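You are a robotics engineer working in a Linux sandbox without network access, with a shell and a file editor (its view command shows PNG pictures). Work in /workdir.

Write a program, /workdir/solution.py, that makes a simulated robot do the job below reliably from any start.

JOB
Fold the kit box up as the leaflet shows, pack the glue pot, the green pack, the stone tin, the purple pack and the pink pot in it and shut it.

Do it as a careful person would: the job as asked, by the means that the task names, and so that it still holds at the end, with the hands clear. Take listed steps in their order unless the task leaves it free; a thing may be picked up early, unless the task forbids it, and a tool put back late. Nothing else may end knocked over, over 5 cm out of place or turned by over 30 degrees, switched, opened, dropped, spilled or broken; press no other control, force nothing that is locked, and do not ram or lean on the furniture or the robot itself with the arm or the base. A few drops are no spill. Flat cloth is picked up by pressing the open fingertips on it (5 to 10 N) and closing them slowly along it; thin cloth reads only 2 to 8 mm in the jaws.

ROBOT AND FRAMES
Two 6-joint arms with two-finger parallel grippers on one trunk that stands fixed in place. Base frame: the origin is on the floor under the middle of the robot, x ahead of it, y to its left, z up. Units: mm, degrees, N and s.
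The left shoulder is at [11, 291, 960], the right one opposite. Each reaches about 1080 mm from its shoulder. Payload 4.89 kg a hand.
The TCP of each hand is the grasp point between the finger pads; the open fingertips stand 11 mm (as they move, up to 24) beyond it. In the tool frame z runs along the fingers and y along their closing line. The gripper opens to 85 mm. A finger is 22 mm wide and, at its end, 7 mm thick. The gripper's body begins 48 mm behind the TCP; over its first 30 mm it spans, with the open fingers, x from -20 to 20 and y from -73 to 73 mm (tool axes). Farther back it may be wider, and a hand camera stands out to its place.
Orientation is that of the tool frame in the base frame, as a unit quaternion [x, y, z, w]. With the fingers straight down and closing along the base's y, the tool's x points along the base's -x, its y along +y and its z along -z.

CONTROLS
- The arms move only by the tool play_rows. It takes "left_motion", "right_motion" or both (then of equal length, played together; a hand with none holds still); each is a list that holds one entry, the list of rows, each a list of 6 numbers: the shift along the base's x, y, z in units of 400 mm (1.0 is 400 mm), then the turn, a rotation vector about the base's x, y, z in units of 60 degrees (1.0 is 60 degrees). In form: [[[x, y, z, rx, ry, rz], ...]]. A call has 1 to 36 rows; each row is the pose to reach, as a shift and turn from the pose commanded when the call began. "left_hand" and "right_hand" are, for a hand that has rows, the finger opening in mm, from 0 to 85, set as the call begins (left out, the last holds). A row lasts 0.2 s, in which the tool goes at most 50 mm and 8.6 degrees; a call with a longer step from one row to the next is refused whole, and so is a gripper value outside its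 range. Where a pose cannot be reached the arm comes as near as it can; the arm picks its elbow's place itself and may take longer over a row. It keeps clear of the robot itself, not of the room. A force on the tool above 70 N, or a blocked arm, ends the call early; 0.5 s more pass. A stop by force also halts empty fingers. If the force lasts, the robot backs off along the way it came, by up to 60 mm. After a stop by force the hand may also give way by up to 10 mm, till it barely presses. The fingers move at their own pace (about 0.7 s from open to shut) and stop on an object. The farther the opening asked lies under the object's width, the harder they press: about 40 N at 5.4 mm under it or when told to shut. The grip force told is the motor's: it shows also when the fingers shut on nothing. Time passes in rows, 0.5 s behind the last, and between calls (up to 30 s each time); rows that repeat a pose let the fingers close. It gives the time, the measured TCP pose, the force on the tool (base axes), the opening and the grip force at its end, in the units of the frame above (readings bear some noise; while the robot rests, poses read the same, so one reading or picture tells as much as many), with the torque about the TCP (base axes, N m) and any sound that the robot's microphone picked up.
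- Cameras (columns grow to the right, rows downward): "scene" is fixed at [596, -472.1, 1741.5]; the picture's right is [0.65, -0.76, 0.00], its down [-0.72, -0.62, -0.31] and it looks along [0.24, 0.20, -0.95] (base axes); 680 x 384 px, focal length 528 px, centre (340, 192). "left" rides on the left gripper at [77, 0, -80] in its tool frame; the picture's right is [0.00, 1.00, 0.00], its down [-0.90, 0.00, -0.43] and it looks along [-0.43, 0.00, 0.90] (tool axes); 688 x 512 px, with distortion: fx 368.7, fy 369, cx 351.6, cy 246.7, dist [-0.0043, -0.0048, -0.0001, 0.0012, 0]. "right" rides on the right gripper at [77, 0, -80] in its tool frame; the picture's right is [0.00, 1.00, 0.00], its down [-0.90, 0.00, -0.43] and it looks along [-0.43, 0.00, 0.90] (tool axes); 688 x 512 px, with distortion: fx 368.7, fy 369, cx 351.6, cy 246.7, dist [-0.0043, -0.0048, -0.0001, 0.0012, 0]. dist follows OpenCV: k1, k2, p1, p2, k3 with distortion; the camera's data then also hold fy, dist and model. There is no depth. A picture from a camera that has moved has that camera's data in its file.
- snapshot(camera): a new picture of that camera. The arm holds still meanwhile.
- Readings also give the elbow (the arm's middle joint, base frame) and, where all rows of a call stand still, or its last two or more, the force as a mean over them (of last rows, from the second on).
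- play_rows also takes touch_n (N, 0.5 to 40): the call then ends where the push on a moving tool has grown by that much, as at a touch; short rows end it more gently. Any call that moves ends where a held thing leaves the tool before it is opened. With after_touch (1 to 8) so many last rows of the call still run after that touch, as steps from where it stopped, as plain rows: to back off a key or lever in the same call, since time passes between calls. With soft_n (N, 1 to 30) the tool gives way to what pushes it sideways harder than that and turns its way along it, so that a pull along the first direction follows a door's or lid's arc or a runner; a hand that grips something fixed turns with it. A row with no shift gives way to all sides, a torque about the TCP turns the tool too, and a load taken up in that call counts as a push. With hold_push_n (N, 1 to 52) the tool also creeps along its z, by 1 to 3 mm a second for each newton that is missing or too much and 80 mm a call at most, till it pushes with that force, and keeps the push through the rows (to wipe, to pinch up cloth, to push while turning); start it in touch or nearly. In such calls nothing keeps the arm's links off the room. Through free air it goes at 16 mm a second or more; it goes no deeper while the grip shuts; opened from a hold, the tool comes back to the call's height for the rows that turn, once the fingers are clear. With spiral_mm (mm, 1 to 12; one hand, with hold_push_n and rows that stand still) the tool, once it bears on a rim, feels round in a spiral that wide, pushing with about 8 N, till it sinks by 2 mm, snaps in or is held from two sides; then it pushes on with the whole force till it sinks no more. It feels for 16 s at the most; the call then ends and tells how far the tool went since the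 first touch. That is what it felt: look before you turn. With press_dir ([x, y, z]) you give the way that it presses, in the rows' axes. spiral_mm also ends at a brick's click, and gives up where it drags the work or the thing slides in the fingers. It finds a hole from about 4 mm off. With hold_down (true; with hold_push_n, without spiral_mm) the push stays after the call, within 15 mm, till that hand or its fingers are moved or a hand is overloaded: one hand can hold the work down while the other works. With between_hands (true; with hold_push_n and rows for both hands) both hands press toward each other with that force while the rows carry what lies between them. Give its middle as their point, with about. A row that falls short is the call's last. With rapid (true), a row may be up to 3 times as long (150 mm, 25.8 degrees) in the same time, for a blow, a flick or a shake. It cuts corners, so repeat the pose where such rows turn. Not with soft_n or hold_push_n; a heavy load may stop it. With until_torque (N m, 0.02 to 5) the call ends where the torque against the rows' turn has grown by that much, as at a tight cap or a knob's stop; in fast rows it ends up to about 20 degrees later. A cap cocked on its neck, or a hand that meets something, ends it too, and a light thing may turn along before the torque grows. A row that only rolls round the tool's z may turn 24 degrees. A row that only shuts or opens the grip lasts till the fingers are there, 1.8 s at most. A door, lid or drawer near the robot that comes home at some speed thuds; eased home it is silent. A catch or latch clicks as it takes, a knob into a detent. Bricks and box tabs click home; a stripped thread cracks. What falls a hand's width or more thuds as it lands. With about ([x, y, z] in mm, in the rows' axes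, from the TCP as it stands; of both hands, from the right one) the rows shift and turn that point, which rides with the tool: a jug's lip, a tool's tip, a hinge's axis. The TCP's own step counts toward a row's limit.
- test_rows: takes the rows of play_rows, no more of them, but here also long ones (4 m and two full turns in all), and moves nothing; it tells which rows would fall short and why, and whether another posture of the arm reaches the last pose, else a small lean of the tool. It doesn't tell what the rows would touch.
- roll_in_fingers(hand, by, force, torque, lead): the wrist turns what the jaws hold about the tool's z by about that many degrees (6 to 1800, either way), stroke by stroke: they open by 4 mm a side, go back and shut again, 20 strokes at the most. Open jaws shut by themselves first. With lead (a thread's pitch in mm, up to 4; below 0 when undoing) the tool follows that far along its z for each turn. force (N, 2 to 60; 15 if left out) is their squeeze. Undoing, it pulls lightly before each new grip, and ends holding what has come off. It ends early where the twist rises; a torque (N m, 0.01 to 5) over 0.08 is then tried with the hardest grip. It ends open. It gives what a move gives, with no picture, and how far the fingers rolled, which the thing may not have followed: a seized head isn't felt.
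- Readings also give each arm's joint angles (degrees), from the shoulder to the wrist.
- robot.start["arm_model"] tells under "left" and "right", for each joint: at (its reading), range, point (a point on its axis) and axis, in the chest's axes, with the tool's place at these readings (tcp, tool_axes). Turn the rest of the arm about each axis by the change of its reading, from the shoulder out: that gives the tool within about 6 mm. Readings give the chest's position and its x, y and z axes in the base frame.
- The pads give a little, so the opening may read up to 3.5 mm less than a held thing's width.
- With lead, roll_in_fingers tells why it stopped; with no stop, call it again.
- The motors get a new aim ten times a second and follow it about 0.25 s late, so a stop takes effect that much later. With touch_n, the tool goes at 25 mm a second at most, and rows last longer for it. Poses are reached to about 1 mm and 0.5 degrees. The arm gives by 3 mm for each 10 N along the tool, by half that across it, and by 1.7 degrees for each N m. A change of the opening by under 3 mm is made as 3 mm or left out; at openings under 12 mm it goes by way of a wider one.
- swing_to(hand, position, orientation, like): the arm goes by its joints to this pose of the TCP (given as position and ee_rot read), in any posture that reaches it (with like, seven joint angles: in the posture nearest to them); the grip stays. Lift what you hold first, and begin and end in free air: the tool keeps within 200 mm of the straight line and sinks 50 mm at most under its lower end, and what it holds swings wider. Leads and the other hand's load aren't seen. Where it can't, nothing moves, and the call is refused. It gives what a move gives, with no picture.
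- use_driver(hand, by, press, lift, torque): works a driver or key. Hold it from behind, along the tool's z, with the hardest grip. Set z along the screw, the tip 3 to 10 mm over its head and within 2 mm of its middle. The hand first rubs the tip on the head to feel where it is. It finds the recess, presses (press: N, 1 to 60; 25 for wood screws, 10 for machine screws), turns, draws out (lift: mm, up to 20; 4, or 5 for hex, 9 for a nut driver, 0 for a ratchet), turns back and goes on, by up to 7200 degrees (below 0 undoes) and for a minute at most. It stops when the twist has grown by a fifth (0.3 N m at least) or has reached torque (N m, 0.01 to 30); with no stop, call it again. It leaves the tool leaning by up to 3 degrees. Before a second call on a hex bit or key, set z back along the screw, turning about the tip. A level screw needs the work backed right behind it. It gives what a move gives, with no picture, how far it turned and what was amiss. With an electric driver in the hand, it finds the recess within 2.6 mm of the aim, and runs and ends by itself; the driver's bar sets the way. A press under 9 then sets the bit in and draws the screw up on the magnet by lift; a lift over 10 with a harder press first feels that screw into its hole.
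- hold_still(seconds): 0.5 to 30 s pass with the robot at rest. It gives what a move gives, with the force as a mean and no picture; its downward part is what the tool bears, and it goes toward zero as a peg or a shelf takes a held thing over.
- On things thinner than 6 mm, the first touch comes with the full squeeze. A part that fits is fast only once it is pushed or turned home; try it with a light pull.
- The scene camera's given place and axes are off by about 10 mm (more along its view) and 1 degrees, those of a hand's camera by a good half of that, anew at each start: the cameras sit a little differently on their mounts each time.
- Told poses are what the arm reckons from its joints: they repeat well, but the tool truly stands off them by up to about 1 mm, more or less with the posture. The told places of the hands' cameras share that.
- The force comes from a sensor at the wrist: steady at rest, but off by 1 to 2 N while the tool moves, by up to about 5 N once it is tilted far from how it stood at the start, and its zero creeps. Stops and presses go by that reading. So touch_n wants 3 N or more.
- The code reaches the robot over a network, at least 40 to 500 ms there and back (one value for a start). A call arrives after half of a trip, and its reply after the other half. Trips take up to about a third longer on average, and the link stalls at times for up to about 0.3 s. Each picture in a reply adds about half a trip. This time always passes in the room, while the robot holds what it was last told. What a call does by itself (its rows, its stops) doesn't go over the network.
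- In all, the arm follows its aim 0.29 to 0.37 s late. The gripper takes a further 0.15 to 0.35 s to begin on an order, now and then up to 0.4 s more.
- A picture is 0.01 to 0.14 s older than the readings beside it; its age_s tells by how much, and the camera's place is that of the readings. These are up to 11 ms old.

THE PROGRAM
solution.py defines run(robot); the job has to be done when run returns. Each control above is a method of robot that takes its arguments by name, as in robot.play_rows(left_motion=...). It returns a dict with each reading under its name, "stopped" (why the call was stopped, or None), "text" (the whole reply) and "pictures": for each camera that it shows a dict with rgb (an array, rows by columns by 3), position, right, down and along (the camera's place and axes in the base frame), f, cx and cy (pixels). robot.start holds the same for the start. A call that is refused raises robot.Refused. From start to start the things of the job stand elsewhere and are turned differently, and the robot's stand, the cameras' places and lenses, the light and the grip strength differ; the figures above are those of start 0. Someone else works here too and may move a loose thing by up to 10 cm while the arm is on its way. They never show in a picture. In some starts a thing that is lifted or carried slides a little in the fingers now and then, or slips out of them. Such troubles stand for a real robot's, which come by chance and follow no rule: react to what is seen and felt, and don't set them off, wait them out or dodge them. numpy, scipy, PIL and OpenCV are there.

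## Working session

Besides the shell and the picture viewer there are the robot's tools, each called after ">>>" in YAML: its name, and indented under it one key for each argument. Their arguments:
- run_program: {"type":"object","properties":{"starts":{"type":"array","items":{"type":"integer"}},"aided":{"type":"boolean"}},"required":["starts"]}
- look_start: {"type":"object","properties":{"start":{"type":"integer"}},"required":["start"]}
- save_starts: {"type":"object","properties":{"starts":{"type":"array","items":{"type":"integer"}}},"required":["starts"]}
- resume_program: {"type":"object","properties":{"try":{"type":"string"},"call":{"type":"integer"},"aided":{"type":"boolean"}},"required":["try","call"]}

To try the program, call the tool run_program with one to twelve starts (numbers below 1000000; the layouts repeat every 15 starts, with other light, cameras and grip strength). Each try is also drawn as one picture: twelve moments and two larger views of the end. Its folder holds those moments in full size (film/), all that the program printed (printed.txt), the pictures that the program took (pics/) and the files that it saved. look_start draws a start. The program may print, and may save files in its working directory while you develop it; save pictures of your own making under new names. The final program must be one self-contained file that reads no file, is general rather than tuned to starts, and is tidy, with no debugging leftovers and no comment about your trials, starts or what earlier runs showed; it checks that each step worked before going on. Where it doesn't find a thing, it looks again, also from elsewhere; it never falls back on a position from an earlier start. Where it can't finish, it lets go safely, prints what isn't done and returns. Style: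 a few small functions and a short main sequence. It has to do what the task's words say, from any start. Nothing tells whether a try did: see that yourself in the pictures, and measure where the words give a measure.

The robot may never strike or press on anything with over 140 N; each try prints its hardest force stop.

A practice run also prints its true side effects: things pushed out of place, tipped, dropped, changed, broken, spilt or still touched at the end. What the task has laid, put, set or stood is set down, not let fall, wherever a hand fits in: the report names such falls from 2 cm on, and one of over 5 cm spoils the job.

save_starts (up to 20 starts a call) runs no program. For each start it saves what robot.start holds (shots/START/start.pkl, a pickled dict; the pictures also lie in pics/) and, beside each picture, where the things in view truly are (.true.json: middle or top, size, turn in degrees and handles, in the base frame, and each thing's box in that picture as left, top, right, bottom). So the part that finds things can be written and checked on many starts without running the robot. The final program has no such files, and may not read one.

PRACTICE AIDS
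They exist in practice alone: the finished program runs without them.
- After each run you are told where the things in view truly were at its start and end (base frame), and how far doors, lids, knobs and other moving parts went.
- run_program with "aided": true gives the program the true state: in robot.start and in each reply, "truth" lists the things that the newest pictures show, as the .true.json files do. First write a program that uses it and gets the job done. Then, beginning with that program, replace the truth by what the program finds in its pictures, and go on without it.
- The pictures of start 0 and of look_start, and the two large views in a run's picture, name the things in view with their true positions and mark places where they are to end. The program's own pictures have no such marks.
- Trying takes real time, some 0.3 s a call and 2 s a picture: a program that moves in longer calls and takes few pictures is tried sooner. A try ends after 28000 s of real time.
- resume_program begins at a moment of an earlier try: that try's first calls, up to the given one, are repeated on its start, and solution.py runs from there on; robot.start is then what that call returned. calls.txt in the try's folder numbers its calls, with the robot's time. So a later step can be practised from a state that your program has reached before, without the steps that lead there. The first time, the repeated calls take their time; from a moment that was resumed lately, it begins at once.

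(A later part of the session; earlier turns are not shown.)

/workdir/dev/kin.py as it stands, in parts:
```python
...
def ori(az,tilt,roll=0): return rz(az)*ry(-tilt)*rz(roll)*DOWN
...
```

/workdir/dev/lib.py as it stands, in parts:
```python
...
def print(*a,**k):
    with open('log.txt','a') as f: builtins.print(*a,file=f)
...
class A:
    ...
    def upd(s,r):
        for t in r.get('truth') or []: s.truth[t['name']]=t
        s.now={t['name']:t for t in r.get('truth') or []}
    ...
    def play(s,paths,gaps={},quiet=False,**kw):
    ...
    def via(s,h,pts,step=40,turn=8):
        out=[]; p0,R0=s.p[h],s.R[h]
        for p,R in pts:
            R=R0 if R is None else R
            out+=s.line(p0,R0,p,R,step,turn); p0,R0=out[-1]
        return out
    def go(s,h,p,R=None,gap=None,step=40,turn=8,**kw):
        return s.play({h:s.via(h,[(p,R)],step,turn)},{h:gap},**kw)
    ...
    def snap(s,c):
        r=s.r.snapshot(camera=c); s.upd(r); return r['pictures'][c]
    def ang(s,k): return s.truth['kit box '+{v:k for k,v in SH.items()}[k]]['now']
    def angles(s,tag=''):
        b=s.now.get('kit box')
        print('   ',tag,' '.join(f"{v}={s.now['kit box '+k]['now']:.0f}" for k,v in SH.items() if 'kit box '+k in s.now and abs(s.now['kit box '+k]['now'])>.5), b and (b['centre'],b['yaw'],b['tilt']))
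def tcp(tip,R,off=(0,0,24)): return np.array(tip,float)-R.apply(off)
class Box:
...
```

```bash
cd /workdir; cut -c1-100 runs/009*/log.txt
```

```text
   3.1 r [ 560. -260.  850.] [559.8, -259.6, 850.2] F [-0.3, -0.5, 0.8] g 85.1 0.1  
   6.4 l [ 823.4 -155.   781.8] [823.0, -154.7, 781.2] F [-0.2, 0.2, 0.1] g 0.0 33.4  
   8.0 l [ 823.4 -155.   751.8] [823.3, -154.7, 768.8] F [0.1, 0.5, 0.9] g 0.0 31.0 stopped in row 1
   9.2 l [ 823.3 -154.7  756.8] [823.2, -154.6, 768.3] F [-5.8, 2.6, 19.8] g 0.0 30.4  
85 3 90
  11.0 r [ 661.3 -159.5  768.2] [661.1, -159.0, 768.5] F [0.3, -0.5, 0.1] g 85.1 0.0  
  12.6 r [ 661.3 -159.5  743.2] [660.5, -159.5, 753.1] F [0.5, -0.2, 0.3] g 85.1 0.9 stopped in row 
toe height -0.10920302262536552
  13.9 r [ 665.3 -159.6  753.1] [665.7, -159.7, 752.9] F [0.1, 0.5, 0.6] g 85.1 0.1  
      -1 [823.3, -154.7, 768.7] [-0.4, 0.6, 3.0] [762.0, -203.0, 741.0] 0.0
  14.7 r [ 666.3 -159.6  753.1] [666.7, -159.6, 752.9] F [0.1, -0.4, -0.2] g 85.1 0.0  
      0 [823.3, -154.7, 768.7] [-0.5, 0.3, 3.2] [762.0, -203.0, 741.0] 0.0
  15.6 r [ 667.3 -159.7  753.1] [668.1, -160.2, 753.6] F [-0.7, -0.7, 2.0] g 85.1 0.6  
      1 [823.5, -154.6, 768.7] [0.7, -0.1, 2.7] [762.0, -203.0, 741.0] -0.0
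  16.4 r [ 668.3 -159.7  753.1] [668.5, -159.7, 754.4] F [-1.6, -1.6, 3.5] g 85.1 1.0  
      2 [823.4, -154.6, 768.7] [0.5, -0.2, 2.7] [762.0, -203.0, 741.0] -0.0
  17.3 r [ 669.3 -159.7  753.1] [669.4, -159.4, 754.4] F [-2.2, -1.7, 4.1] g 85.1 0.5  
      3 [823.4, -154.6, 768.7] [0.8, -0.2, 2.7] [762.0, -203.0, 741.0] -0.0
  18.1 r [ 670.3 -159.8  753.1] [670.5, -159.7, 754.5] F [-2.0, -2.1, 4.3] g 85.1 0.6  
      4 [823.4, -154.6, 768.7] [0.6, 0.1, 3.1] [762.0, -203.0, 741.0] -0.0
  19.0 r [ 671.3 -159.8  753.1] [671.3, -159.6, 754.6] F [-2.5, 0.0, 4.5] g 85.1 0.5  
      5 [823.4, -154.6, 768.7] [1.1, -0.4, 3.0] [762.0, -203.0, 741.0] -0.0
  20.1 r [ 666.3 -159.8  768.1] [666.8, -160.1, 768.0] F [0.4, -0.5, 0.3] g 85.1 0.0  
      ([762.0, -203.0, 741.0], 178.0, 0)
0 0 90
  21.7 r [ 615.5 -157.9  779.3] [616.0, -158.0, 778.5] F [1.2, -0.4, 0.4] g 0.0 33.0  
  23.3 r [ 615.5 -157.9  754.3] [616.2, -157.9, 763.5] F [0.5, -0.4, 1.1] g 0.0 32.6 stopped in row 
toe height -0.8287601968581839
  24.4 r [ 619.5 -158.   763.5] [619.3, -157.8, 763.6] F [-0.1, -0.2, 0.5] g 0.0 33.5  
      -1 [823.2, -154.4, 768.8] [0.0, 0.6, 0.4] [762.0, -203.0, 741.0] -0.0
  25.2 r [ 620.5 -158.   763.5] [620.5, -157.6, 764.4] F [-0.5, -0.4, 2.1] g 0.0 33.5  
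      0 [823.2, -154.4, 768.9] [-0.2, 0.2, 0.0] [763.0, -203.0, 741.0] -0.0
  26.1 r [ 621.5 -158.1  763.5] [621.6, -157.9, 764.4] F [-1.4, 0.5, 2.8] g 0.0 32.8  
      1 [823.2, -154.4, 768.9] [-0.1, 0.5, -0.1] [764.0, -203.0, 741.0] -0.0
  26.9 r [ 622.5 -158.1  763.5] [621.9, -157.6, 764.6] F [-1.4, -0.8, 3.3] g 0.0 32.8  
      2 [823.2, -154.4, 768.9] [-0.1, 0.2, 0.2] [764.0, -203.0, 741.0] -0.0
  27.8 r [ 623.5 -158.1  763.5] [623.1, -158.0, 764.9] F [-1.0, 0.5, 3.6] g 0.0 33.0  
      3 [823.2, -154.4, 768.9] [0.1, 0.4, -0.2] [765.0, -203.0, 741.0] -0.0
  28.6 r [ 624.5 -158.2  763.5] [624.1, -157.6, 764.9] F [-1.0, -0.3, 3.1] g 0.0 32.9  
      4 [823.2, -154.4, 768.9] [0.2, 0.1, 0.0] [766.0, -203.0, 741.0] -0.0
  29.5 r [ 625.5 -158.2  763.5] [624.8, -157.6, 764.8] F [-2.0, -0.3, 4.6] g 0.0 33.1  
      5 [823.1, -154.4, 768.9] [0.1, 0.6, -0.2] [766.0, -203.0, 741.0] -0.0
  30.4 r [ 620.5 -158.2  778.5] [620.8, -157.7, 778.6] F [0.6, -0.9, 0.5] g 0.0 33.3  
      ([766.0, -203.0, 741.0], 178.0, 0)
0 0 0
  33.5 r [ 615.  -157.7  779.3] [614.9, -157.2, 779.2] F [0.3, -0.2, 0.0] g 0.0 32.7  
  35.1 r [ 615.  -157.7  754.3] [615.1, -157.0, 763.4] F [0.3, 0.0, -0.1] g 0.0 33.0 stopped in row 
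toe height -0.8999999999999773
  36.1 r [ 619.  -157.8  763.4] [618.4, -158.0, 763.6] F [-0.4, -0.3, 1.0] g 0.0 33.4  
      -1 [823.2, -154.4, 768.8] [-0.5, -0.5, 0.4] [767.0, -203.0, 741.0] -0.0
  37.0 r [ 620.  -157.9  763.4] [619.9, -158.4, 763.4] F [0.1, 0.0, 0.2] g 0.0 32.7  
      0 [823.2, -154.4, 768.9] [-0.5, -0.2, 0.4] [767.0, -204.0, 741.0] -0.0
  37.8 r [ 621.  -157.9  763.4] [620.5, -158.2, 763.6] F [-0.2, 0.2, 0.1] g 0.0 32.9  
      1 [823.2, -154.4, 768.8] [-0.4, -0.3, 0.5] [768.0, -204.0, 741.0] -0.0
  38.7 r [ 622.  -157.9  763.4] [621.6, -158.1, 763.4] F [-0.1, -0.2, -0.4] g 0.0 32.7  
      2 [823.2, -154.4, 768.8] [-0.3, -0.6, 0.4] [769.0, -204.0, 741.0] -0.0
  39.5 r [ 623.  -158.   763.4] [622.8, -158.7, 763.6] F [0.1, 0.5, -0.7] g 0.0 33.0  
      3 [823.2, -154.4, 768.8] [-0.3, -0.4, 0.5] [770.0, -204.0, 741.0] -0.0
  40.4 r [ 624.  -158.   763.4] [623.6, -158.0, 763.6] F [0.1, 0.0, -0.5] g 0.0 33.3  
      4 [823.2, -154.4, 768.8] [-0.1, -0.2, 0.4] [771.0, -204.0, 741.0] -0.0
  41.2 r [ 625.  -158.1  763.4] [624.5, -157.7, 763.5] F [0.7, 0.0, -0.4] g 0.0 32.9  
      5 [823.2, -154.4, 768.9] [-0.4, -0.2, 0.6] [772.0, -204.0, 741.0] -0.0
  42.1 r [ 620.  -158.1  778.4] [619.9, -158.2, 778.3] F [1.2, 0.2, -0.4] g 0.0 32.8  
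      ([772.0, -204.0, 741.0], 177.0, 0)
```

```bash
cd /workdir; cat > solution.py <<'E'
import sys; sys.path.insert(0,'/workdir/dev')
from lib import *
def run(robot):
    a=A(robot); B=Box(a.truth['kit box'])
    def probe(R,gap,off):
        a.play({'right':a.via('right',[(tcp(B(0,-30,14),R,off),R)])},{'right':gap},quiet=True)
        a.play({'right':a.via('right',[(tcp(B(0,-30,-4),R,off),R)],step=4)},quiet=True)
        r=robot.hold_still(seconds=.5)
        Rm=Rot.from_quat(r['right_ee_rot']); d=Rm.inv().apply([0,0,-1])
        print(gap,np.round(d,3),round(r['right_position'][2]-742,2),r['right_force'],r['right_finger_gap'])
        a.play({'right':a.via('right',[(tcp(B(0,-30,14),R,off),R)])},quiet=True)
    a.go('right',B(0,-30,100),ori(0,0),gap=0)
    for t in (25,10,0,-5,-10,-20,-30,-45): probe(ori(0,t,0),0,(8*np.sign(t),0,24))
    for t in (0,5,10,20,30,45): probe(ori(0,t,90),0,(0,0,24+5*np.tan(np.radians(t))))
    a.go('right',B(0,-30,100),ori(0,0,90),gap=85)
    for t in (0,5,10,20,30):
        R=ori(0,t,90); sg=np.sign(R.apply([0,1,0])@[-1,0,0]); probe(R,85,(0,sg*47,11))
E
```

```text
(no output)
```

>>> run_program:
  starts: [7]
  aided: true

```text
start 7: the program ran to its end; ended at 96 s after 78 calls; force stops 0; side effects: none; picture: runs/010_start7/film.png
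truly, at the start (base frame, mm): kit box middle [762.0, -203.0, 741.0], turned 178.0 degrees; glue pot middle [957.0, -94.0, 756.0], turned -161.0 degrees; kit box inside top [762.0, -204.0, 742.0], turned 178.0 degrees; green pack middle [986.0, -201.0, 750.0], turned -113.0 degrees; stone tin middle [951.0, -314.0, 750.0], turned 17.0 degrees; purple pack middle [934.0, -426.0, 751.0], turned 91.0 degrees; pink pot middle [998.0, -401.0, 753.0], turned -7.0 degrees; kit box right back ear middle [646.0, -306.0, 741.0], turned to 0.0 degrees (shut 90.0, open 0.0); kit box right lid wing middle [652.0, -412.0, 741.0], turned to 0.0 degrees (shut 90.0, open 0.0); kit box right side middle [649.0, -199.0, 741.0], turned to -0.0 degrees (shut 90.0, open 0.0); kit box right front ear middle [653.0, -92.0, 741.0], turned to -0.0 degrees (shut 90.0, open 0.0); brown tray middle [730.0, 153.0, 751.0], turned -90.0 degrees; kit box inner wall middle [767.0, -38.0, 741.0], turned to -0.0 degrees (shut 90.0, open 0.0); kit box wall top middle [766.0, -67.0, 741.0], turned to -0.0 degrees (shut 90.0, open 0.0); kit box lid middle [755.0, -412.0, 741.0], turned to 0.0 degrees (shut 90.0, open 0.0); kit box back wall middle [758.0, -310.0, 741.0], turned to -0.0 degrees (shut 90.0, open 0.0)
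truly, at the end (base frame, mm): kit box middle [770.0, -202.0, 741.0], turned 178.0 degrees; glue pot middle [957.0, -94.0, 756.0], turned -161.0 degrees; kit box inside top [770.0, -204.0, 743.0], turned 178.0 degrees; green pack middle [986.0, -201.0, 750.0], turned -113.0 degrees; stone tin middle [951.0, -314.0, 750.0], turned 17.0 degrees; purple pack middle [934.0, -426.0, 751.0], turned 91.0 degrees; pink pot middle [998.0, -401.0, 753.0], turned -7.0 degrees; kit box back wall middle [767.0, -309.0, 741.0], turned to 0.0 degrees (shut 90.0, open 0.0); kit box left side middle [883.0, -206.0, 741.0], turned to 0.0 degrees (shut 90.0, open 0.0); kit box left back ear middle [879.0, -313.0, 741.0], turned to 0.0 degrees (shut 90.0, open 0.0); kit box front wall middle [774.0, -95.0, 741.0], turned to 0.0 degrees (shut 90.0, open 0.0); kit box right side middle [658.0, -198.0, 741.0], turned to 0.0 degrees (shut 90.0, open 0.0); kit box right back ear middle [654.0, -305.0, 741.0], turned to 0.0 degrees (shut 90.0, open 0.0); kit box left front ear middle [887.0, -99.0, 741.0], turned to 0.0 degrees (shut 90.0, open 0.0); kit box wall top middle [775.0, -66.0, 741.0], turned to -0.0 degrees (shut 90.0, open 0.0); kit box lid middle [763.0, -412.0, 741.0], turned to -0.0 degrees (shut 90.0, open 0.0)
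truly, parts that move: kit box right back ear turns from 90 (shut) to 0 (open) degrees: 0 at the start, 0 to 0 on the way, 0 at the end; kit box right lid wing turns from 90 (shut) to 0 (open) degrees: 0 at the start, 0 to 0 on the way, 0 at the end; kit box right side turns from 90 (shut) to 0 (open) degrees: -0 at the start, -0 to -0 on the way, 0 at the end; kit box right front ear turns from 90 (shut) to 0 (open) degrees: -0 at the start, -0 to -0 on the way, 0 at the end; kit box inner wall turns from 90 (shut) to 0 (open) degrees: -0 at the start, -0 to -0 on the way, -0 at the end; kit box wall top turns from 90 (shut) to 0 (open) degrees: -0 at the start, -0 to -0 on the way, -0 at the end; kit box lid turns from 90 (shut) to 0 (open) degrees: 0 at the start, 0 to 0 on the way, -0 at the end; kit box back wall turns from 90 (shut) to 0 (open) degrees: -0 at the start, -0 to -0 on the way, 0 at the end
```

```bash
cd /workdir; cut -c1-100 runs/010*/log.txt
```

```text
   3.5 r [ 761. -233.  840.] [760.9, -233.0, 839.8] F [-0.4, -0.1, 0.2] g 0.0 32.4  
0 [0.424 0.002 0.906] 25.7 [-4.1, -2.4, 12.2] 0.0
0 [0.177 0.002 0.984] 24.8 [-3.3, -1.5, 11.6] 0.0
0 [0.    0.002 1.   ] 23.5 [-3.9, -1.2, 12.4] 0.0
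0 [-0.08  -0.002  0.997] 24.0 [-3.8, -1.0, 11.7] 0.0
0 [-0.171  0.002  0.985] 24.8 [-3.2, 0.1, 13.3] 0.0
0 [-0.339  0.004  0.941] 25.6 [-4.1, -0.9, 16.5] 0.0
0 [-0.5    0.002  0.866] 25.5 [-2.8, 0.4, 16.7] 0.0
0 [-0.691 -0.002  0.723] 23.8 [0.6, 0.5, 19.4] 0.0
0 [0.021 0.004 1.   ] 23.6 [-2.8, -0.7, 12.1] 0.0
0 [0.021 0.086 0.996] 23.6 [-3.1, -0.9, 10.4] 0.0
0 [0.022 0.178 0.984] 23.4 [-2.9, -1.0, 9.7] 0.0
0 [0.024 0.345 0.938] 23.0 [-3.5, -0.5, 9.4] 0.0
0 [0.024 0.504 0.863] 21.8 [-2.7, -1.9, 7.9] 0.0
0 [0.016 0.714 0.7  ] 20.1 [-3.6, -2.0, 12.2] 0.0
  73.4 r [ 761. -233.  840.] [759.5, -232.9, 840.5] F [0.1, -0.2, -0.6] g 84.7 0.2  
85 [0.025 0.    1.   ] 10.5 [-2.9, 0.3, 11.7] 85.5
85 [0.024 0.075 0.997] 13.3 [-3.1, -0.2, 8.9] 85.5
85 [0.025 0.163 0.986] 16.9 [-3.2, -0.4, 7.8] 85.5
85 [0.027 0.337 0.941] 22.9 [-3.1, -0.8, 4.0] 85.9
85 [0.024 0.494 0.869] 28.5 [-3.2, -1.2, 2.1] 85.5
```

```bash
cd /workdir; cat > solution.py <<'E'
import sys; sys.path.insert(0,'/workdir/dev')
from lib import *
def run(robot):
    a=A(robot); B=Box(a.truth['kit box'])
    a.go('right',[560,-260,850],ori(0,0,0),gap=0)
    a.snap('scene')
    RL=ori(-90,25,0)
    a.go('left',tcp(B(50,20,20),RL),RL,gap=0)
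    a.go('left',tcp(B(50,20,-15),RL),RL,step=5)
    off=(-11,0,23.6)
    for lean,pre,pre2,ths in ((0,3,4,(4,8,14,22,30)),(0,2,2,(5,10,20,30)),(0,4,6,(3,6,9,12,15,20,25,30)),(2,3,4,(4,8,14,22,30)),(-10,3,4,(4,8,14,22,30))):
        print(lean,pre,pre2,ths)
        B=Box(a.truth['kit box']); RR=B.R*ori(0,lean,0)
        z=max(0,22*np.sin(np.radians(lean)))-.3
        a.go('right',tcp(B(-144,20,15),RR,off),RR,quiet=True)
        a.go('right',tcp(B(-144,20,z),RR,off),RR,step=5)
        pts=[(tcp(B(-137.5+pre*k,20,z),RR,off),RR) for k in (-1,0,.5,1,1)]
        for th in ths:
            t=np.radians(th); L=51.5-pre-(pre2-pre)*min(1,th/10)
            pts.append((tcp(B(-86-L*np.cos(t),20,z+L*np.sin(t)),RR,off),RR))
        r=a.play({'right':pts}); a.angles(r['left_force'])
        a.snap('right')
        a.go('right',a.p['right']+[-20,0,0],quiet=True);a.angles('released')
        if a.ang('RS')>2:
            a.play({'right':a.via('right',[(tcp(B(-144,20,45),RR,off),RR),(tcp(B(-115,20,45),RR,off),RR),(tcp(B(-120,20,z+1),RR,off),RR),(tcp(B(-120,20,20),RR,off),RR),(tcp(B(-144,20,20),RR,off),RR)],step=15)},quiet=True);a.angles('flattened')
E
```

```text
(no output)
```

>>> run_program:
  starts: [7]
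  aided: true

```text
start 7: the program ran to its end; ended at 48 s after 32 calls; force stops 0; side effects: kit box is still touched; picture: runs/011_start7/film.png
truly, at the start (base frame, mm): kit box middle [762.0, -203.0, 741.0], turned 178.0 degrees; glue pot middle [957.0, -94.0, 756.0], turned -161.0 degrees; kit box inside top [762.0, -204.0, 742.0], turned 178.0 degrees; green pack middle [986.0, -201.0, 750.0], turned -113.0 degrees; stone tin middle [951.0, -314.0, 750.0], turned 17.0 degrees; purple pack middle [934.0, -426.0, 751.0], turned 91.0 degrees; pink pot middle [998.0, -401.0, 753.0], turned -7.0 degrees; kit box right back ear middle [646.0, -306.0, 741.0], turned to 0.0 degrees (shut 90.0, open 0.0); kit box right lid wing middle [652.0, -412.0, 741.0], turned to 0.0 degrees (shut 90.0, open 0.0); kit box right side middle [649.0, -199.0, 741.0], turned to -0.0 degrees (shut 90.0, open 0.0); kit box right front ear middle [653.0, -92.0, 741.0], turned to -0.0 degrees (shut 90.0, open 0.0); brown tray middle [730.0, 153.0, 751.0], turned -90.0 degrees; kit box inner wall middle [767.0, -38.0, 741.0], turned to -0.0 degrees (shut 90.0, open 0.0); kit box wall top middle [766.0, -67.0, 741.0], turned to -0.0 degrees (shut 90.0, open 0.0); kit box lid middle [755.0, -412.0, 741.0], turned to 0.0 degrees (shut 90.0, open 0.0); kit box back wall middle [758.0, -310.0, 741.0], turned to -0.0 degrees (shut 90.0, open 0.0)
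truly, at the end (base frame, mm): kit box middle [767.0, -204.0, 741.0], turned 178.0 degrees; glue pot middle [957.0, -94.0, 756.0], turned -161.0 degrees; kit box inside top [767.0, -205.0, 742.0], turned 178.0 degrees; green pack middle [986.0, -201.0, 750.0], turned -113.0 degrees; stone tin middle [951.0, -314.0, 750.0], turned 17.0 degrees; purple pack middle [934.0, -426.0, 751.0], turned 91.0 degrees; pink pot middle [998.0, -401.0, 753.0], turned -7.0 degrees; kit box right side middle [655.0, -201.0, 746.0], turned to 10.1 degrees (shut 90.0, open 0.0); kit box left side middle [880.0, -207.0, 741.0], turned to 0.0 degrees (shut 90.0, open 0.0); kit box front wall middle [770.0, -97.0, 741.0], turned to 0.0 degrees (shut 90.0, open 0.0); kit box left front ear middle [882.0, -100.0, 741.0], turned to 0.0 degrees (shut 90.0, open 0.0); kit box right front ear middle [658.0, -94.0, 746.0], turned to 0.0 degrees (shut 90.0, open 0.0); kit box wall top middle [771.0, -68.0, 741.0], turned to -0.0 degrees (shut 90.0, open 0.0); kit box right back ear middle [652.0, -307.0, 746.0], turned to 0.0 degrees (shut 90.0, open 0.0); kit box inner wall middle [772.0, -39.0, 741.0], turned to -0.0 degrees (shut 90.0, open 0.0); kit box back wall middle [764.0, -311.0, 741.0], turned to 0.0 degrees (shut 90.0, open 0.0)
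truly, parts that move: kit box right back ear turns from 90 (shut) to 0 (open) degrees: 0 at the start, 0 to 0 on the way, 0 at the end; kit box right lid wing turns from 90 (shut) to 0 (open) degrees: 0 at the start, 0 to 0 on the way, 0 at the end; kit box right side turns from 90 (shut) to 0 (open) degrees: -0 at the start, -0 to 35.9 on the way, 10.1 at the end; kit box right front ear turns from 90 (shut) to 0 (open) degrees: -0 at the start, -0 to -0 on the way, 0 at the end; kit box inner wall turns from 90 (shut) to 0 (open) degrees: -0 at the start, -0 to -0 on the way, -0 at the end; kit box wall top turns from 90 (shut) to 0 (open) degrees: -0 at the start, -0 to -0 on the way, -0 at the end; kit box lid turns from 90 (shut) to 0 (open) degrees: 0 at the start, 0 to 0 on the way, 0 at the end; kit box back wall turns from 90 (shut) to 0 (open) degrees: -0 at the start, -0 to -0 on the way, 0 at the end
```

```bash
cd /workdir; cut -c1-110 runs/011*/log.txt
```

```text
   1.9 r [ 560. -260.  850.] [559.9, -260.3, 850.1] F [0.2, 0.3, -0.4] g 0.0 33.3  
   5.2 l [ 812.7 -174.6  781.8] [812.9, -174.3, 781.9] F [-0.5, 0.8, 0.3] g 0.0 33.4  
   7.3 l [ 812.7 -174.6  746.8] [812.6, -174.1, 768.2] F [-11.4, 5.7, 35.0] g 0.0 30.9  
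0 3 4 (4, 8, 14, 22, 30)
  10.9 r [ 607.8 -177.6  763.3] [608.2, -177.5, 763.5] F [-1.4, -0.2, 2.3] g 0.0 32.4  
  14.4 r [ 624.6 -178.2  787.1] [625.0, -178.5, 786.8] F [-0.1, -0.7, 0.0] g 0.0 33.5  
    [-4.3, 2.8, 35.3]  ([765.0, -204.0, 741.0], 178.0, 0)
    released  ([765.0, -204.0, 741.0], 178.0, 0)
0 2 2 (5, 10, 20, 30)
  17.7 r [ 610.8 -178.6  763.3] [611.1, -178.8, 763.6] F [0.6, -1.0, 1.8] g 0.0 33.0  
  20.1 r [ 625.9 -179.1  788.1] [625.8, -178.9, 787.2] F [0.6, -0.4, -0.5] g 0.0 33.0  
    [-3.6, 2.0, 35.2]  ([765.0, -204.0, 741.0], 178.0, 0)
    released  ([765.0, -204.0, 741.0], 178.0, 0)
0 4 6 (3, 6, 9, 12, 15, 20, 25, 30)
  23.4 r [ 610.8 -178.6  763.3] [611.0, -178.5, 763.6] F [0.1, -0.8, 0.5] g 0.0 33.1  
  26.6 r [ 629.4 -179.3  786.1] [623.5, -179.1, 785.6] F [-17.9, -1.2, 4.3] g 0.0 30.9  
    [2.4, 0.3, 33.4] RS=25 ([767.0, -204.0, 741.0], 178.0, 0)
    released RS=6 ([767.0, -204.0, 741.0], 178.0, 0)
    flattened RS=5 ([767.0, -204.0, 741.0], 178.0, 0)
2 3 4 (4, 8, 14, 22, 30)
  32.5 r [ 612.  -178.6  763.7] [612.1, -178.8, 763.8] F [-0.1, 0.0, 1.3] g 0.0 33.2  
  35.2 r [ 628.8 -179.2  787.4] [625.5, -179.1, 787.2] F [-11.2, -0.3, 2.6] g 0.0 31.0  
    [2.1, 0.4, 33.4] RS=32 ([767.0, -204.0, 741.0], 178.0, 0)
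    released RS=11 ([767.0, -204.0, 741.0], 178.0, 0)
    flattened RS=8 ([767.0, -204.0, 741.0], 178.0, 0)
-10 3 4 (4, 8, 14, 22, 30)
  41.5 r [ 617.1 -178.8  764.9] [617.2, -178.4, 764.9] F [0.0, -0.6, 1.9] g 0.0 33.0  
  44.1 r [ 633.9 -179.3  788.6] [630.8, -179.4, 788.1] F [-6.4, -0.3, 1.9] g 0.0 31.0  
    [1.8, 0.5, 33.7] RS=36 ([767.0, -204.0, 741.0], 178.0, 0)
    released RS=13 ([767.0, -204.0, 741.0], 178.0, 0)
    flattened RS=10 ([767.0, -204.0, 741.0], 178.0, 0)
```

```bash
cd /workdir; grep -n . runs/011*/calls.txt | tail -12; cat > solution.py <<'E'
import sys; sys.path.insert(0,'/workdir/dev')
from lib import *
def run(robot):
    a=A(robot); a.snap('scene'); B=Box(a.truth['kit box'])
    RL=ori(-90,25,0)
    a.go('left',a.p['left']+[0,0,-15],step=5)
    off=(-11,0,23.6); RR=B.R*ori(0,0,0); Y=-35
    def at(th,L=44):
        t=np.radians(th); return (tcp(B(-86-L*np.cos(t)-np.sin(t),Y,1+L*np.sin(t)-np.cos(t)),RR,off),RR)
    def edge(th):
        t=np.radians(th); return (tcp(B(-86-52*np.cos(t)-np.sin(t),Y,max(0,45*np.sin(t)-6)),RR,off),RR) if th<90 else at(th)
    a.play({'right':a.via('right',[(tcp(B(-150,Y,25),RR,off),RR),(tcp(B(-150,Y,0),RR,off),RR)],step=10)})
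    cur=10
    for th,wait in ((60,0),(90,0),(90,0),(90,10),(110,0),(130,0),(150,0),(165,0),(165,10)):
        r=a.play({'right':[edge(t) for t in np.arange(cur,th+.1,5)]}); a.angles(f'pushed {th}')
        if wait: robot.hold_still(seconds=wait)
        cur=10 if th<100 else 30
        a.play({'right':[edge(t) for t in np.linspace(th,cur,int((th-cur)/15)+2)]},quiet=True); a.angles('   released')
    for i in range(3):
        a.upd(robot.hold_still(seconds=20)); a.angles('wait')
    a.snap('scene'); a.snap('right')
E
```

```text
21:21 31.3 s play_rows
22:22 32.5 s play_rows
23:23 35.2 s play_rows
24:24 35.2 s snapshot
25:25 36.1 s play_rows
26:26 39.0 s play_rows
27:27 40.0 s play_rows
28:28 41.5 s play_rows
29:29 44.1 s play_rows
30:30 44.2 s snapshot
31:31 45.0 s play_rows
32:32 47.9 s play_rows
```

>>> resume_program:
  try: "runs/011_start7"
  call: 32
  aided: true

```text
start 7: the program ran to its end; ended at 199 s after 28 calls; force stops 0; side effects: kit box is still touched; picture: runs/012_start7/film.png
truly, at the start (base frame, mm): kit box middle [762.0, -203.0, 741.0], turned 178.0 degrees; glue pot middle [957.0, -94.0, 756.0], turned -161.0 degrees; kit box inside top [762.0, -204.0, 742.0], turned 178.0 degrees; green pack middle [986.0, -201.0, 750.0], turned -113.0 degrees; stone tin middle [951.0, -314.0, 750.0], turned 17.0 degrees; purple pack middle [934.0, -426.0, 751.0], turned 91.0 degrees; pink pot middle [998.0, -401.0, 753.0], turned -7.0 degrees; kit box right back ear middle [646.0, -306.0, 741.0], turned to 0.0 degrees (shut 90.0, open 0.0); kit box right lid wing middle [652.0, -412.0, 741.0], turned to 0.0 degrees (shut 90.0, open 0.0); kit box right side middle [649.0, -199.0, 741.0], turned to -0.0 degrees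 (shut 90.0, open 0.0); kit box right front ear middle [653.0, -92.0, 741.0], turned to -0.0 degrees (shut 90.0, open 0.0); brown tray middle [730.0, 153.0, 751.0], turned -90.0 degrees; kit box inner wall middle [767.0, -38.0, 741.0], turned to -0.0 degrees (shut 90.0, open 0.0); kit box wall top middle [766.0, -67.0, 741.0], turned to -0.0 degrees (shut 90.0, open 0.0); kit box lid middle [755.0, -412.0, 741.0], turned to 0.0 degrees (shut 90.0, open 0.0); kit box back wall middle [758.0, -310.0, 741.0], turned to -0.0 degrees (shut 90.0, open 0.0)
truly, at the end (base frame, mm): kit box middle [768.0, -205.0, 741.0], turned 179.0 degrees; glue pot middle [957.0, -94.0, 756.0], turned -161.0 degrees; kit box inside top [768.0, -207.0, 742.0], turned 179.0 degrees; green pack middle [986.0, -201.0, 750.0], turned -113.0 degrees; stone tin middle [951.0, -314.0, 750.0], turned 17.0 degrees; purple pack middle [934.0, -426.0, 751.0], turned 91.0 degrees; pink pot middle [998.0, -401.0, 753.0], turned -7.0 degrees; kit box right side middle [685.0, -203.0, 768.0], turned to 95.7 degrees (shut 90.0, open 0.0); kit box left side middle [881.0, -208.0, 741.0], turned to 0.0 degrees (shut 90.0, open 0.0); kit box right back ear middle [663.0, -301.0, 769.0], turned to -42.2 degrees (shut 90.0, open 0.0); kit box front wall middle [771.0, -98.0, 741.0], turned to 0.0 degrees (shut 90.0, open 0.0); kit box left front ear middle [883.0, -101.0, 741.0], turned to 0.0 degrees (shut 90.0, open 0.0); kit box wall top middle [772.0, -69.0, 741.0], turned to -0.0 degrees (shut 90.0, open 0.0); kit box right front ear middle [668.0, -103.0, 769.0], turned to -42.2 degrees (shut 90.0, open 0.0); kit box inner wall middle [773.0, -40.0, 741.0], turned to -0.0 degrees (shut 90.0, open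 0.0); kit box back wall middle [766.0, -312.0, 741.0], turned to 0.0 degrees (shut 90.0, open 0.0)
truly, parts that move: kit box right back ear turns from 90 (shut) to 0 (open) degrees: 0 at the start, -74.6 to 0 on the way, -42.2 at the end; kit box right lid wing turns from 90 (shut) to 0 (open) degrees: 0 at the start, 0 to 0 on the way, 0 at the end; kit box right side turns from 90 (shut) to 0 (open) degrees: -0 at the start, -0 to 160.5 on the way, 95.7 at the end; kit box right front ear turns from 90 (shut) to 0 (open) degrees: -0 at the start, -74.7 to -0 on the way, -42.2 at the end; kit box inner wall turns from 90 (shut) to 0 (open) degrees: -0 at the start, -0 to -0 on the way, -0 at the end; kit box wall top turns from 90 (shut) to 0 (open) degrees: -0 at the start, -0 to -0 on the way, -0 at the end; kit box lid turns from 90 (shut) to 0 (open) degrees: 0 at the start, 0 to 0 on the way, 0 at the end; kit box back wall turns from 90 (shut) to 0 (open) degrees: -0 at the start, -0 to -0 on the way, 0 at the end
```

```bash
cd /workdir; cut -c1-110 runs/012*/log.txt
```

```text
  49.3 l [ 816.8 -174.6  753.3] [816.8, -174.5, 768.2] F [-6.7, 6.5, 56.9] g 0.0 30.7  
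  51.7 r [ 604.9 -233.4  763.6] [604.8, -233.7, 764.1] F [0.1, 0.0, -0.1] g 0.0 32.6  
  54.5 r [ 642.  -234.7  796.6] [640.1, -234.7, 798.0] F [-4.7, -0.1, 2.0] g 0.0 31.1  
    pushed 60 RS=57 ([767.0, -204.0, 741.0], 178.0, 0)
       released RS=26 ([767.0, -204.0, 741.0], 178.0, 0)
  60.2 r [ 667.8 -235.6  808.6] [667.9, -235.4, 809.7] F [-1.1, -0.1, -0.4] g 0.0 30.6  
    pushed 90 RS=89 ([767.0, -204.0, 741.0], 178.0, 0)
       released RS=43 ([767.0, -204.0, 741.0], 178.0, 0)
  66.3 r [ 667.8 -235.6  808.6] [667.3, -235.6, 809.4] F [-1.2, -0.5, -0.9] g 0.0 31.1  
    pushed 90 RS=88 ([767.0, -204.0, 741.0], 178.0, 0)
       released RS=46 ([768.0, -204.0, 741.0], 178.0, 0)
  72.4 r [ 667.8 -235.6  808.6] [667.3, -235.4, 809.1] F [-1.8, -0.4, -1.3] g 0.0 31.0  
    pushed 90 RS=88 ([768.0, -204.0, 741.0], 178.0, 0)
       released RS=50 ([768.0, -205.0, 741.0], 178.0, 0)
  89.9 r [ 682.9 -236.1  806.3] [682.0, -236.0, 807.6] F [-2.6, 0.8, 0.8] g 0.0 30.5  
    pushed 110 RS=107 ([768.0, -205.0, 741.0], 178.0, 0)
       released RS=55 ([768.0, -205.0, 741.0], 178.0, 0)
  97.6 r [ 696.3 -236.6  798.9] [696.6, -236.6, 799.9] F [-1.5, 0.2, 2.0] g 0.0 30.2  
    pushed 130 RS=128 ([768.0, -205.0, 741.0], 178.0, 0)
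       released RS=64 ([768.0, -205.0, 741.0], 178.0, 0)
 105.5 r [ 706.4 -236.9  787.5] [705.2, -236.9, 791.1] F [-5.0, 0.7, 7.1] g 0.0 31.4  
    pushed 150 RS=144 RF=-15 RB=-15 ([768.0, -205.0, 741.0], 178.0, 0)
       released RS=74 RF=-4 RB=-4 ([768.0, -205.0, 741.0], 178.0, 0)
 114.4 r [ 711.1 -237.1  777. ] [709.4, -236.8, 784.3] F [-9.3, -0.3, 15.2] g 0.0 30.4  
    pushed 165 RS=154 RF=-46 RB=-46 ([768.0, -205.0, 741.0], 178.0, 0)
       released RS=83 RF=-31 RB=-31 ([768.0, -205.0, 741.0], 179.0, 0)
 123.5 r [ 711.1 -237.1  777. ] [711.0, -237.3, 780.5] F [-6.0, -0.5, 7.3] g 0.0 30.5  
    pushed 165 RS=160 RF=-71 RB=-71 ([768.0, -205.0, 741.0], 179.0, 0)
       released RS=96 RF=-42 RB=-42 ([768.0, -205.0, 741.0], 179.0, 0)
    wait RS=96 RF=-42 RB=-42 ([768.0, -205.0, 741.0], 179.0, 0)
    wait RS=96 RF=-42 RB=-42 ([768.0, -205.0, 741.0], 179.0, 0)
    wait RS=96 RF=-42 RB=-42 ([768.0, -205.0, 741.0], 179.0, 0)
```

```bash
cd /workdir; python3 - <<'E'
s=open('solution.py').read()
s=s.replace("((60,0),(90,0),(90,0),(90,10),(110,0),(130,0),(150,0),(165,0),(165,10))","((135,0),(135,5),(135,10),(135,20),(135,30),(135,30),(135,30))").replace("range(3)","range(0)").replace("[0,0,-15]","[0,0,-1]")
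open('solution.py','w').write(s)
E
```

```text
(no output)
```

>>> resume_program:
  try: "runs/011_start7"
  call: 32
  aided: true

```text
start 7: the program ran to its end; ended at 233 s after 25 calls; force stops 0; side effects: kit box is still touched; picture: runs/013_start7/film.png
truly, at the start (base frame, mm): kit box middle [762.0, -203.0, 741.0], turned 178.0 degrees; glue pot middle [957.0, -94.0, 756.0], turned -161.0 degrees; kit box inside top [762.0, -204.0, 742.0], turned 178.0 degrees; green pack middle [986.0, -201.0, 750.0], turned -113.0 degrees; stone tin middle [951.0, -314.0, 750.0], turned 17.0 degrees; purple pack middle [934.0, -426.0, 751.0], turned 91.0 degrees; pink pot middle [998.0, -401.0, 753.0], turned -7.0 degrees; kit box right back ear middle [646.0, -306.0, 741.0], turned to 0.0 degrees (shut 90.0, open 0.0); kit box right lid wing middle [652.0, -412.0, 741.0], turned to 0.0 degrees (shut 90.0, open 0.0); kit box right side middle [649.0, -199.0, 741.0], turned to -0.0 degrees (shut 90.0, open 0.0); kit box right front ear middle [653.0, -92.0, 741.0], turned to -0.0 degrees (shut 90.0, open 0.0); brown tray middle [730.0, 153.0, 751.0], turned -90.0 degrees; kit box inner wall middle [767.0, -38.0, 741.0], turned to -0.0 degrees (shut 90.0, open 0.0); kit box wall top middle [766.0, -67.0, 741.0], turned to -0.0 degrees (shut 90.0, open 0.0); kit box lid middle [755.0, -412.0, 741.0], turned to 0.0 degrees (shut 90.0, open 0.0); kit box back wall middle [758.0, -310.0, 741.0], turned to -0.0 degrees (shut 90.0, open 0.0)
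truly, at the end (base frame, mm): kit box middle [767.0, -204.0, 741.0], turned 178.0 degrees; glue pot middle [957.0, -94.0, 756.0], turned -161.0 degrees; kit box inside top [767.0, -206.0, 742.0], turned 178.0 degrees; green pack middle [986.0, -201.0, 750.0], turned -113.0 degrees; stone tin middle [951.0, -314.0, 750.0], turned 17.0 degrees; purple pack middle [934.0, -426.0, 751.0], turned 91.0 degrees; pink pot middle [998.0, -401.0, 753.0], turned -7.0 degrees; kit box right side middle [676.0, -202.0, 767.0], turned to 80.1 degrees (shut 90.0, open 0.0); kit box left side middle [879.0, -207.0, 741.0], turned to 0.0 degrees (shut 90.0, open 0.0); kit box right back ear middle [673.0, -308.0, 767.0], turned to 0.0 degrees (shut 90.0, open 0.0); kit box front wall middle [769.0, -97.0, 741.0], turned to 0.0 degrees (shut 90.0, open 0.0); kit box left front ear middle [882.0, -100.0, 741.0], turned to 0.0 degrees (shut 90.0, open 0.0); kit box inner wall middle [771.0, -39.0, 741.0], turned to -0.0 degrees (shut 90.0, open 0.0); kit box back wall middle [764.0, -311.0, 741.0], turned to 0.0 degrees (shut 90.0, open 0.0); kit box right front ear middle [679.0, -95.0, 767.0], turned to 0.0 degrees (shut 90.0, open 0.0); kit box left back ear middle [876.0, -313.0, 741.0], turned to 0.0 degrees (shut 90.0, open 0.0)
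truly, parts that move: kit box right back ear turns from 90 (shut) to 0 (open) degrees: 0 at the start, 0 to 0 on the way, 0 at the end; kit box right lid wing turns from 90 (shut) to 0 (open) degrees: 0 at the start, 0 to 0 on the way, 0 at the end; kit box right side turns from 90 (shut) to 0 (open) degrees: -0 at the start, -0 to 134.8 on the way, 80.1 at the end; kit box right front ear turns from 90 (shut) to 0 (open) degrees: -0 at the start, -0 to -0 on the way, 0 at the end; kit box inner wall turns from 90 (shut) to 0 (open) degrees: -0 at the start, -0 to -0 on the way, -0 at the end; kit box wall top turns from 90 (shut) to 0 (open) degrees: -0 at the start, -0 to -0 on the way, -0 at the end; kit box lid turns from 90 (shut) to 0 (open) degrees: 0 at the start, 0 to 0 on the way, 0 at the end; kit box back wall turns from 90 (shut) to 0 (open) degrees: -0 at the start, -0 to -0 on the way, 0 at the end
```

```bash
cd /workdir; cut -c1-110 runs/013*/log.txt
```

```text
  48.9 l [ 816.8 -174.6  767.3] [816.8, -174.6, 768.3] F [1.4, 0.7, 33.8] g 0.0 31.2  
  51.3 r [ 604.9 -233.4  763.6] [604.7, -233.6, 763.8] F [0.2, -0.6, 0.1] g 0.0 33.3  
  57.1 r [ 699.2 -236.7  796.4] [699.2, -236.4, 797.3] F [-0.8, 0.1, 1.5] g 0.0 30.9  
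    pushed 135 RS=134 ([767.0, -204.0, 741.0], 178.0, 0)
       released RS=68 ([767.0, -204.0, 741.0], 178.0, 0)
  64.6 r [ 699.2 -236.7  796.4] [699.3, -236.6, 797.4] F [-1.0, 0.5, 2.0] g 0.0 31.4  
    pushed 135 RS=134 ([767.0, -204.0, 741.0], 178.0, 0)
       released RS=79 ([767.0, -204.0, 741.0], 178.0, 0)
  77.7 r [ 699.2 -236.7  796.4] [699.5, -236.7, 797.2] F [-0.9, 0.7, 0.9] g 0.0 31.4  
    pushed 135 RS=134 ([767.0, -204.0, 741.0], 178.0, 0)
       released RS=80 ([767.0, -204.0, 741.0], 178.0, 0)
  95.8 r [ 699.2 -236.7  796.4] [699.2, -236.4, 797.5] F [-1.1, 1.5, 1.7] g 0.0 30.8  
    pushed 135 RS=134 ([767.0, -204.0, 741.0], 178.0, 0)
       released RS=80 ([767.0, -204.0, 741.0], 178.0, 0)
 123.8 r [ 699.2 -236.7  796.4] [699.4, -236.4, 797.2] F [-1.9, 1.1, 1.3] g 0.0 30.9  
    pushed 135 RS=134 ([767.0, -204.0, 741.0], 178.0, 0)
       released RS=80 ([767.0, -204.0, 741.0], 178.0, 0)
 161.8 r [ 699.2 -236.7  796.4] [698.8, -236.6, 797.6] F [-1.4, -0.1, 1.0] g 0.0 30.6  
    pushed 135 RS=134 ([767.0, -204.0, 741.0], 178.0, 0)
       released RS=80 ([767.0, -204.0, 741.0], 178.0, 0)
 199.9 r [ 699.2 -236.7  796.4] [698.8, -236.5, 797.3] F [-0.3, 0.2, 2.0] g 0.0 31.0  
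    pushed 135 RS=134 ([767.0, -204.0, 741.0], 178.0, 0)
       released RS=80 ([767.0, -204.0, 741.0], 178.0, 0)
```

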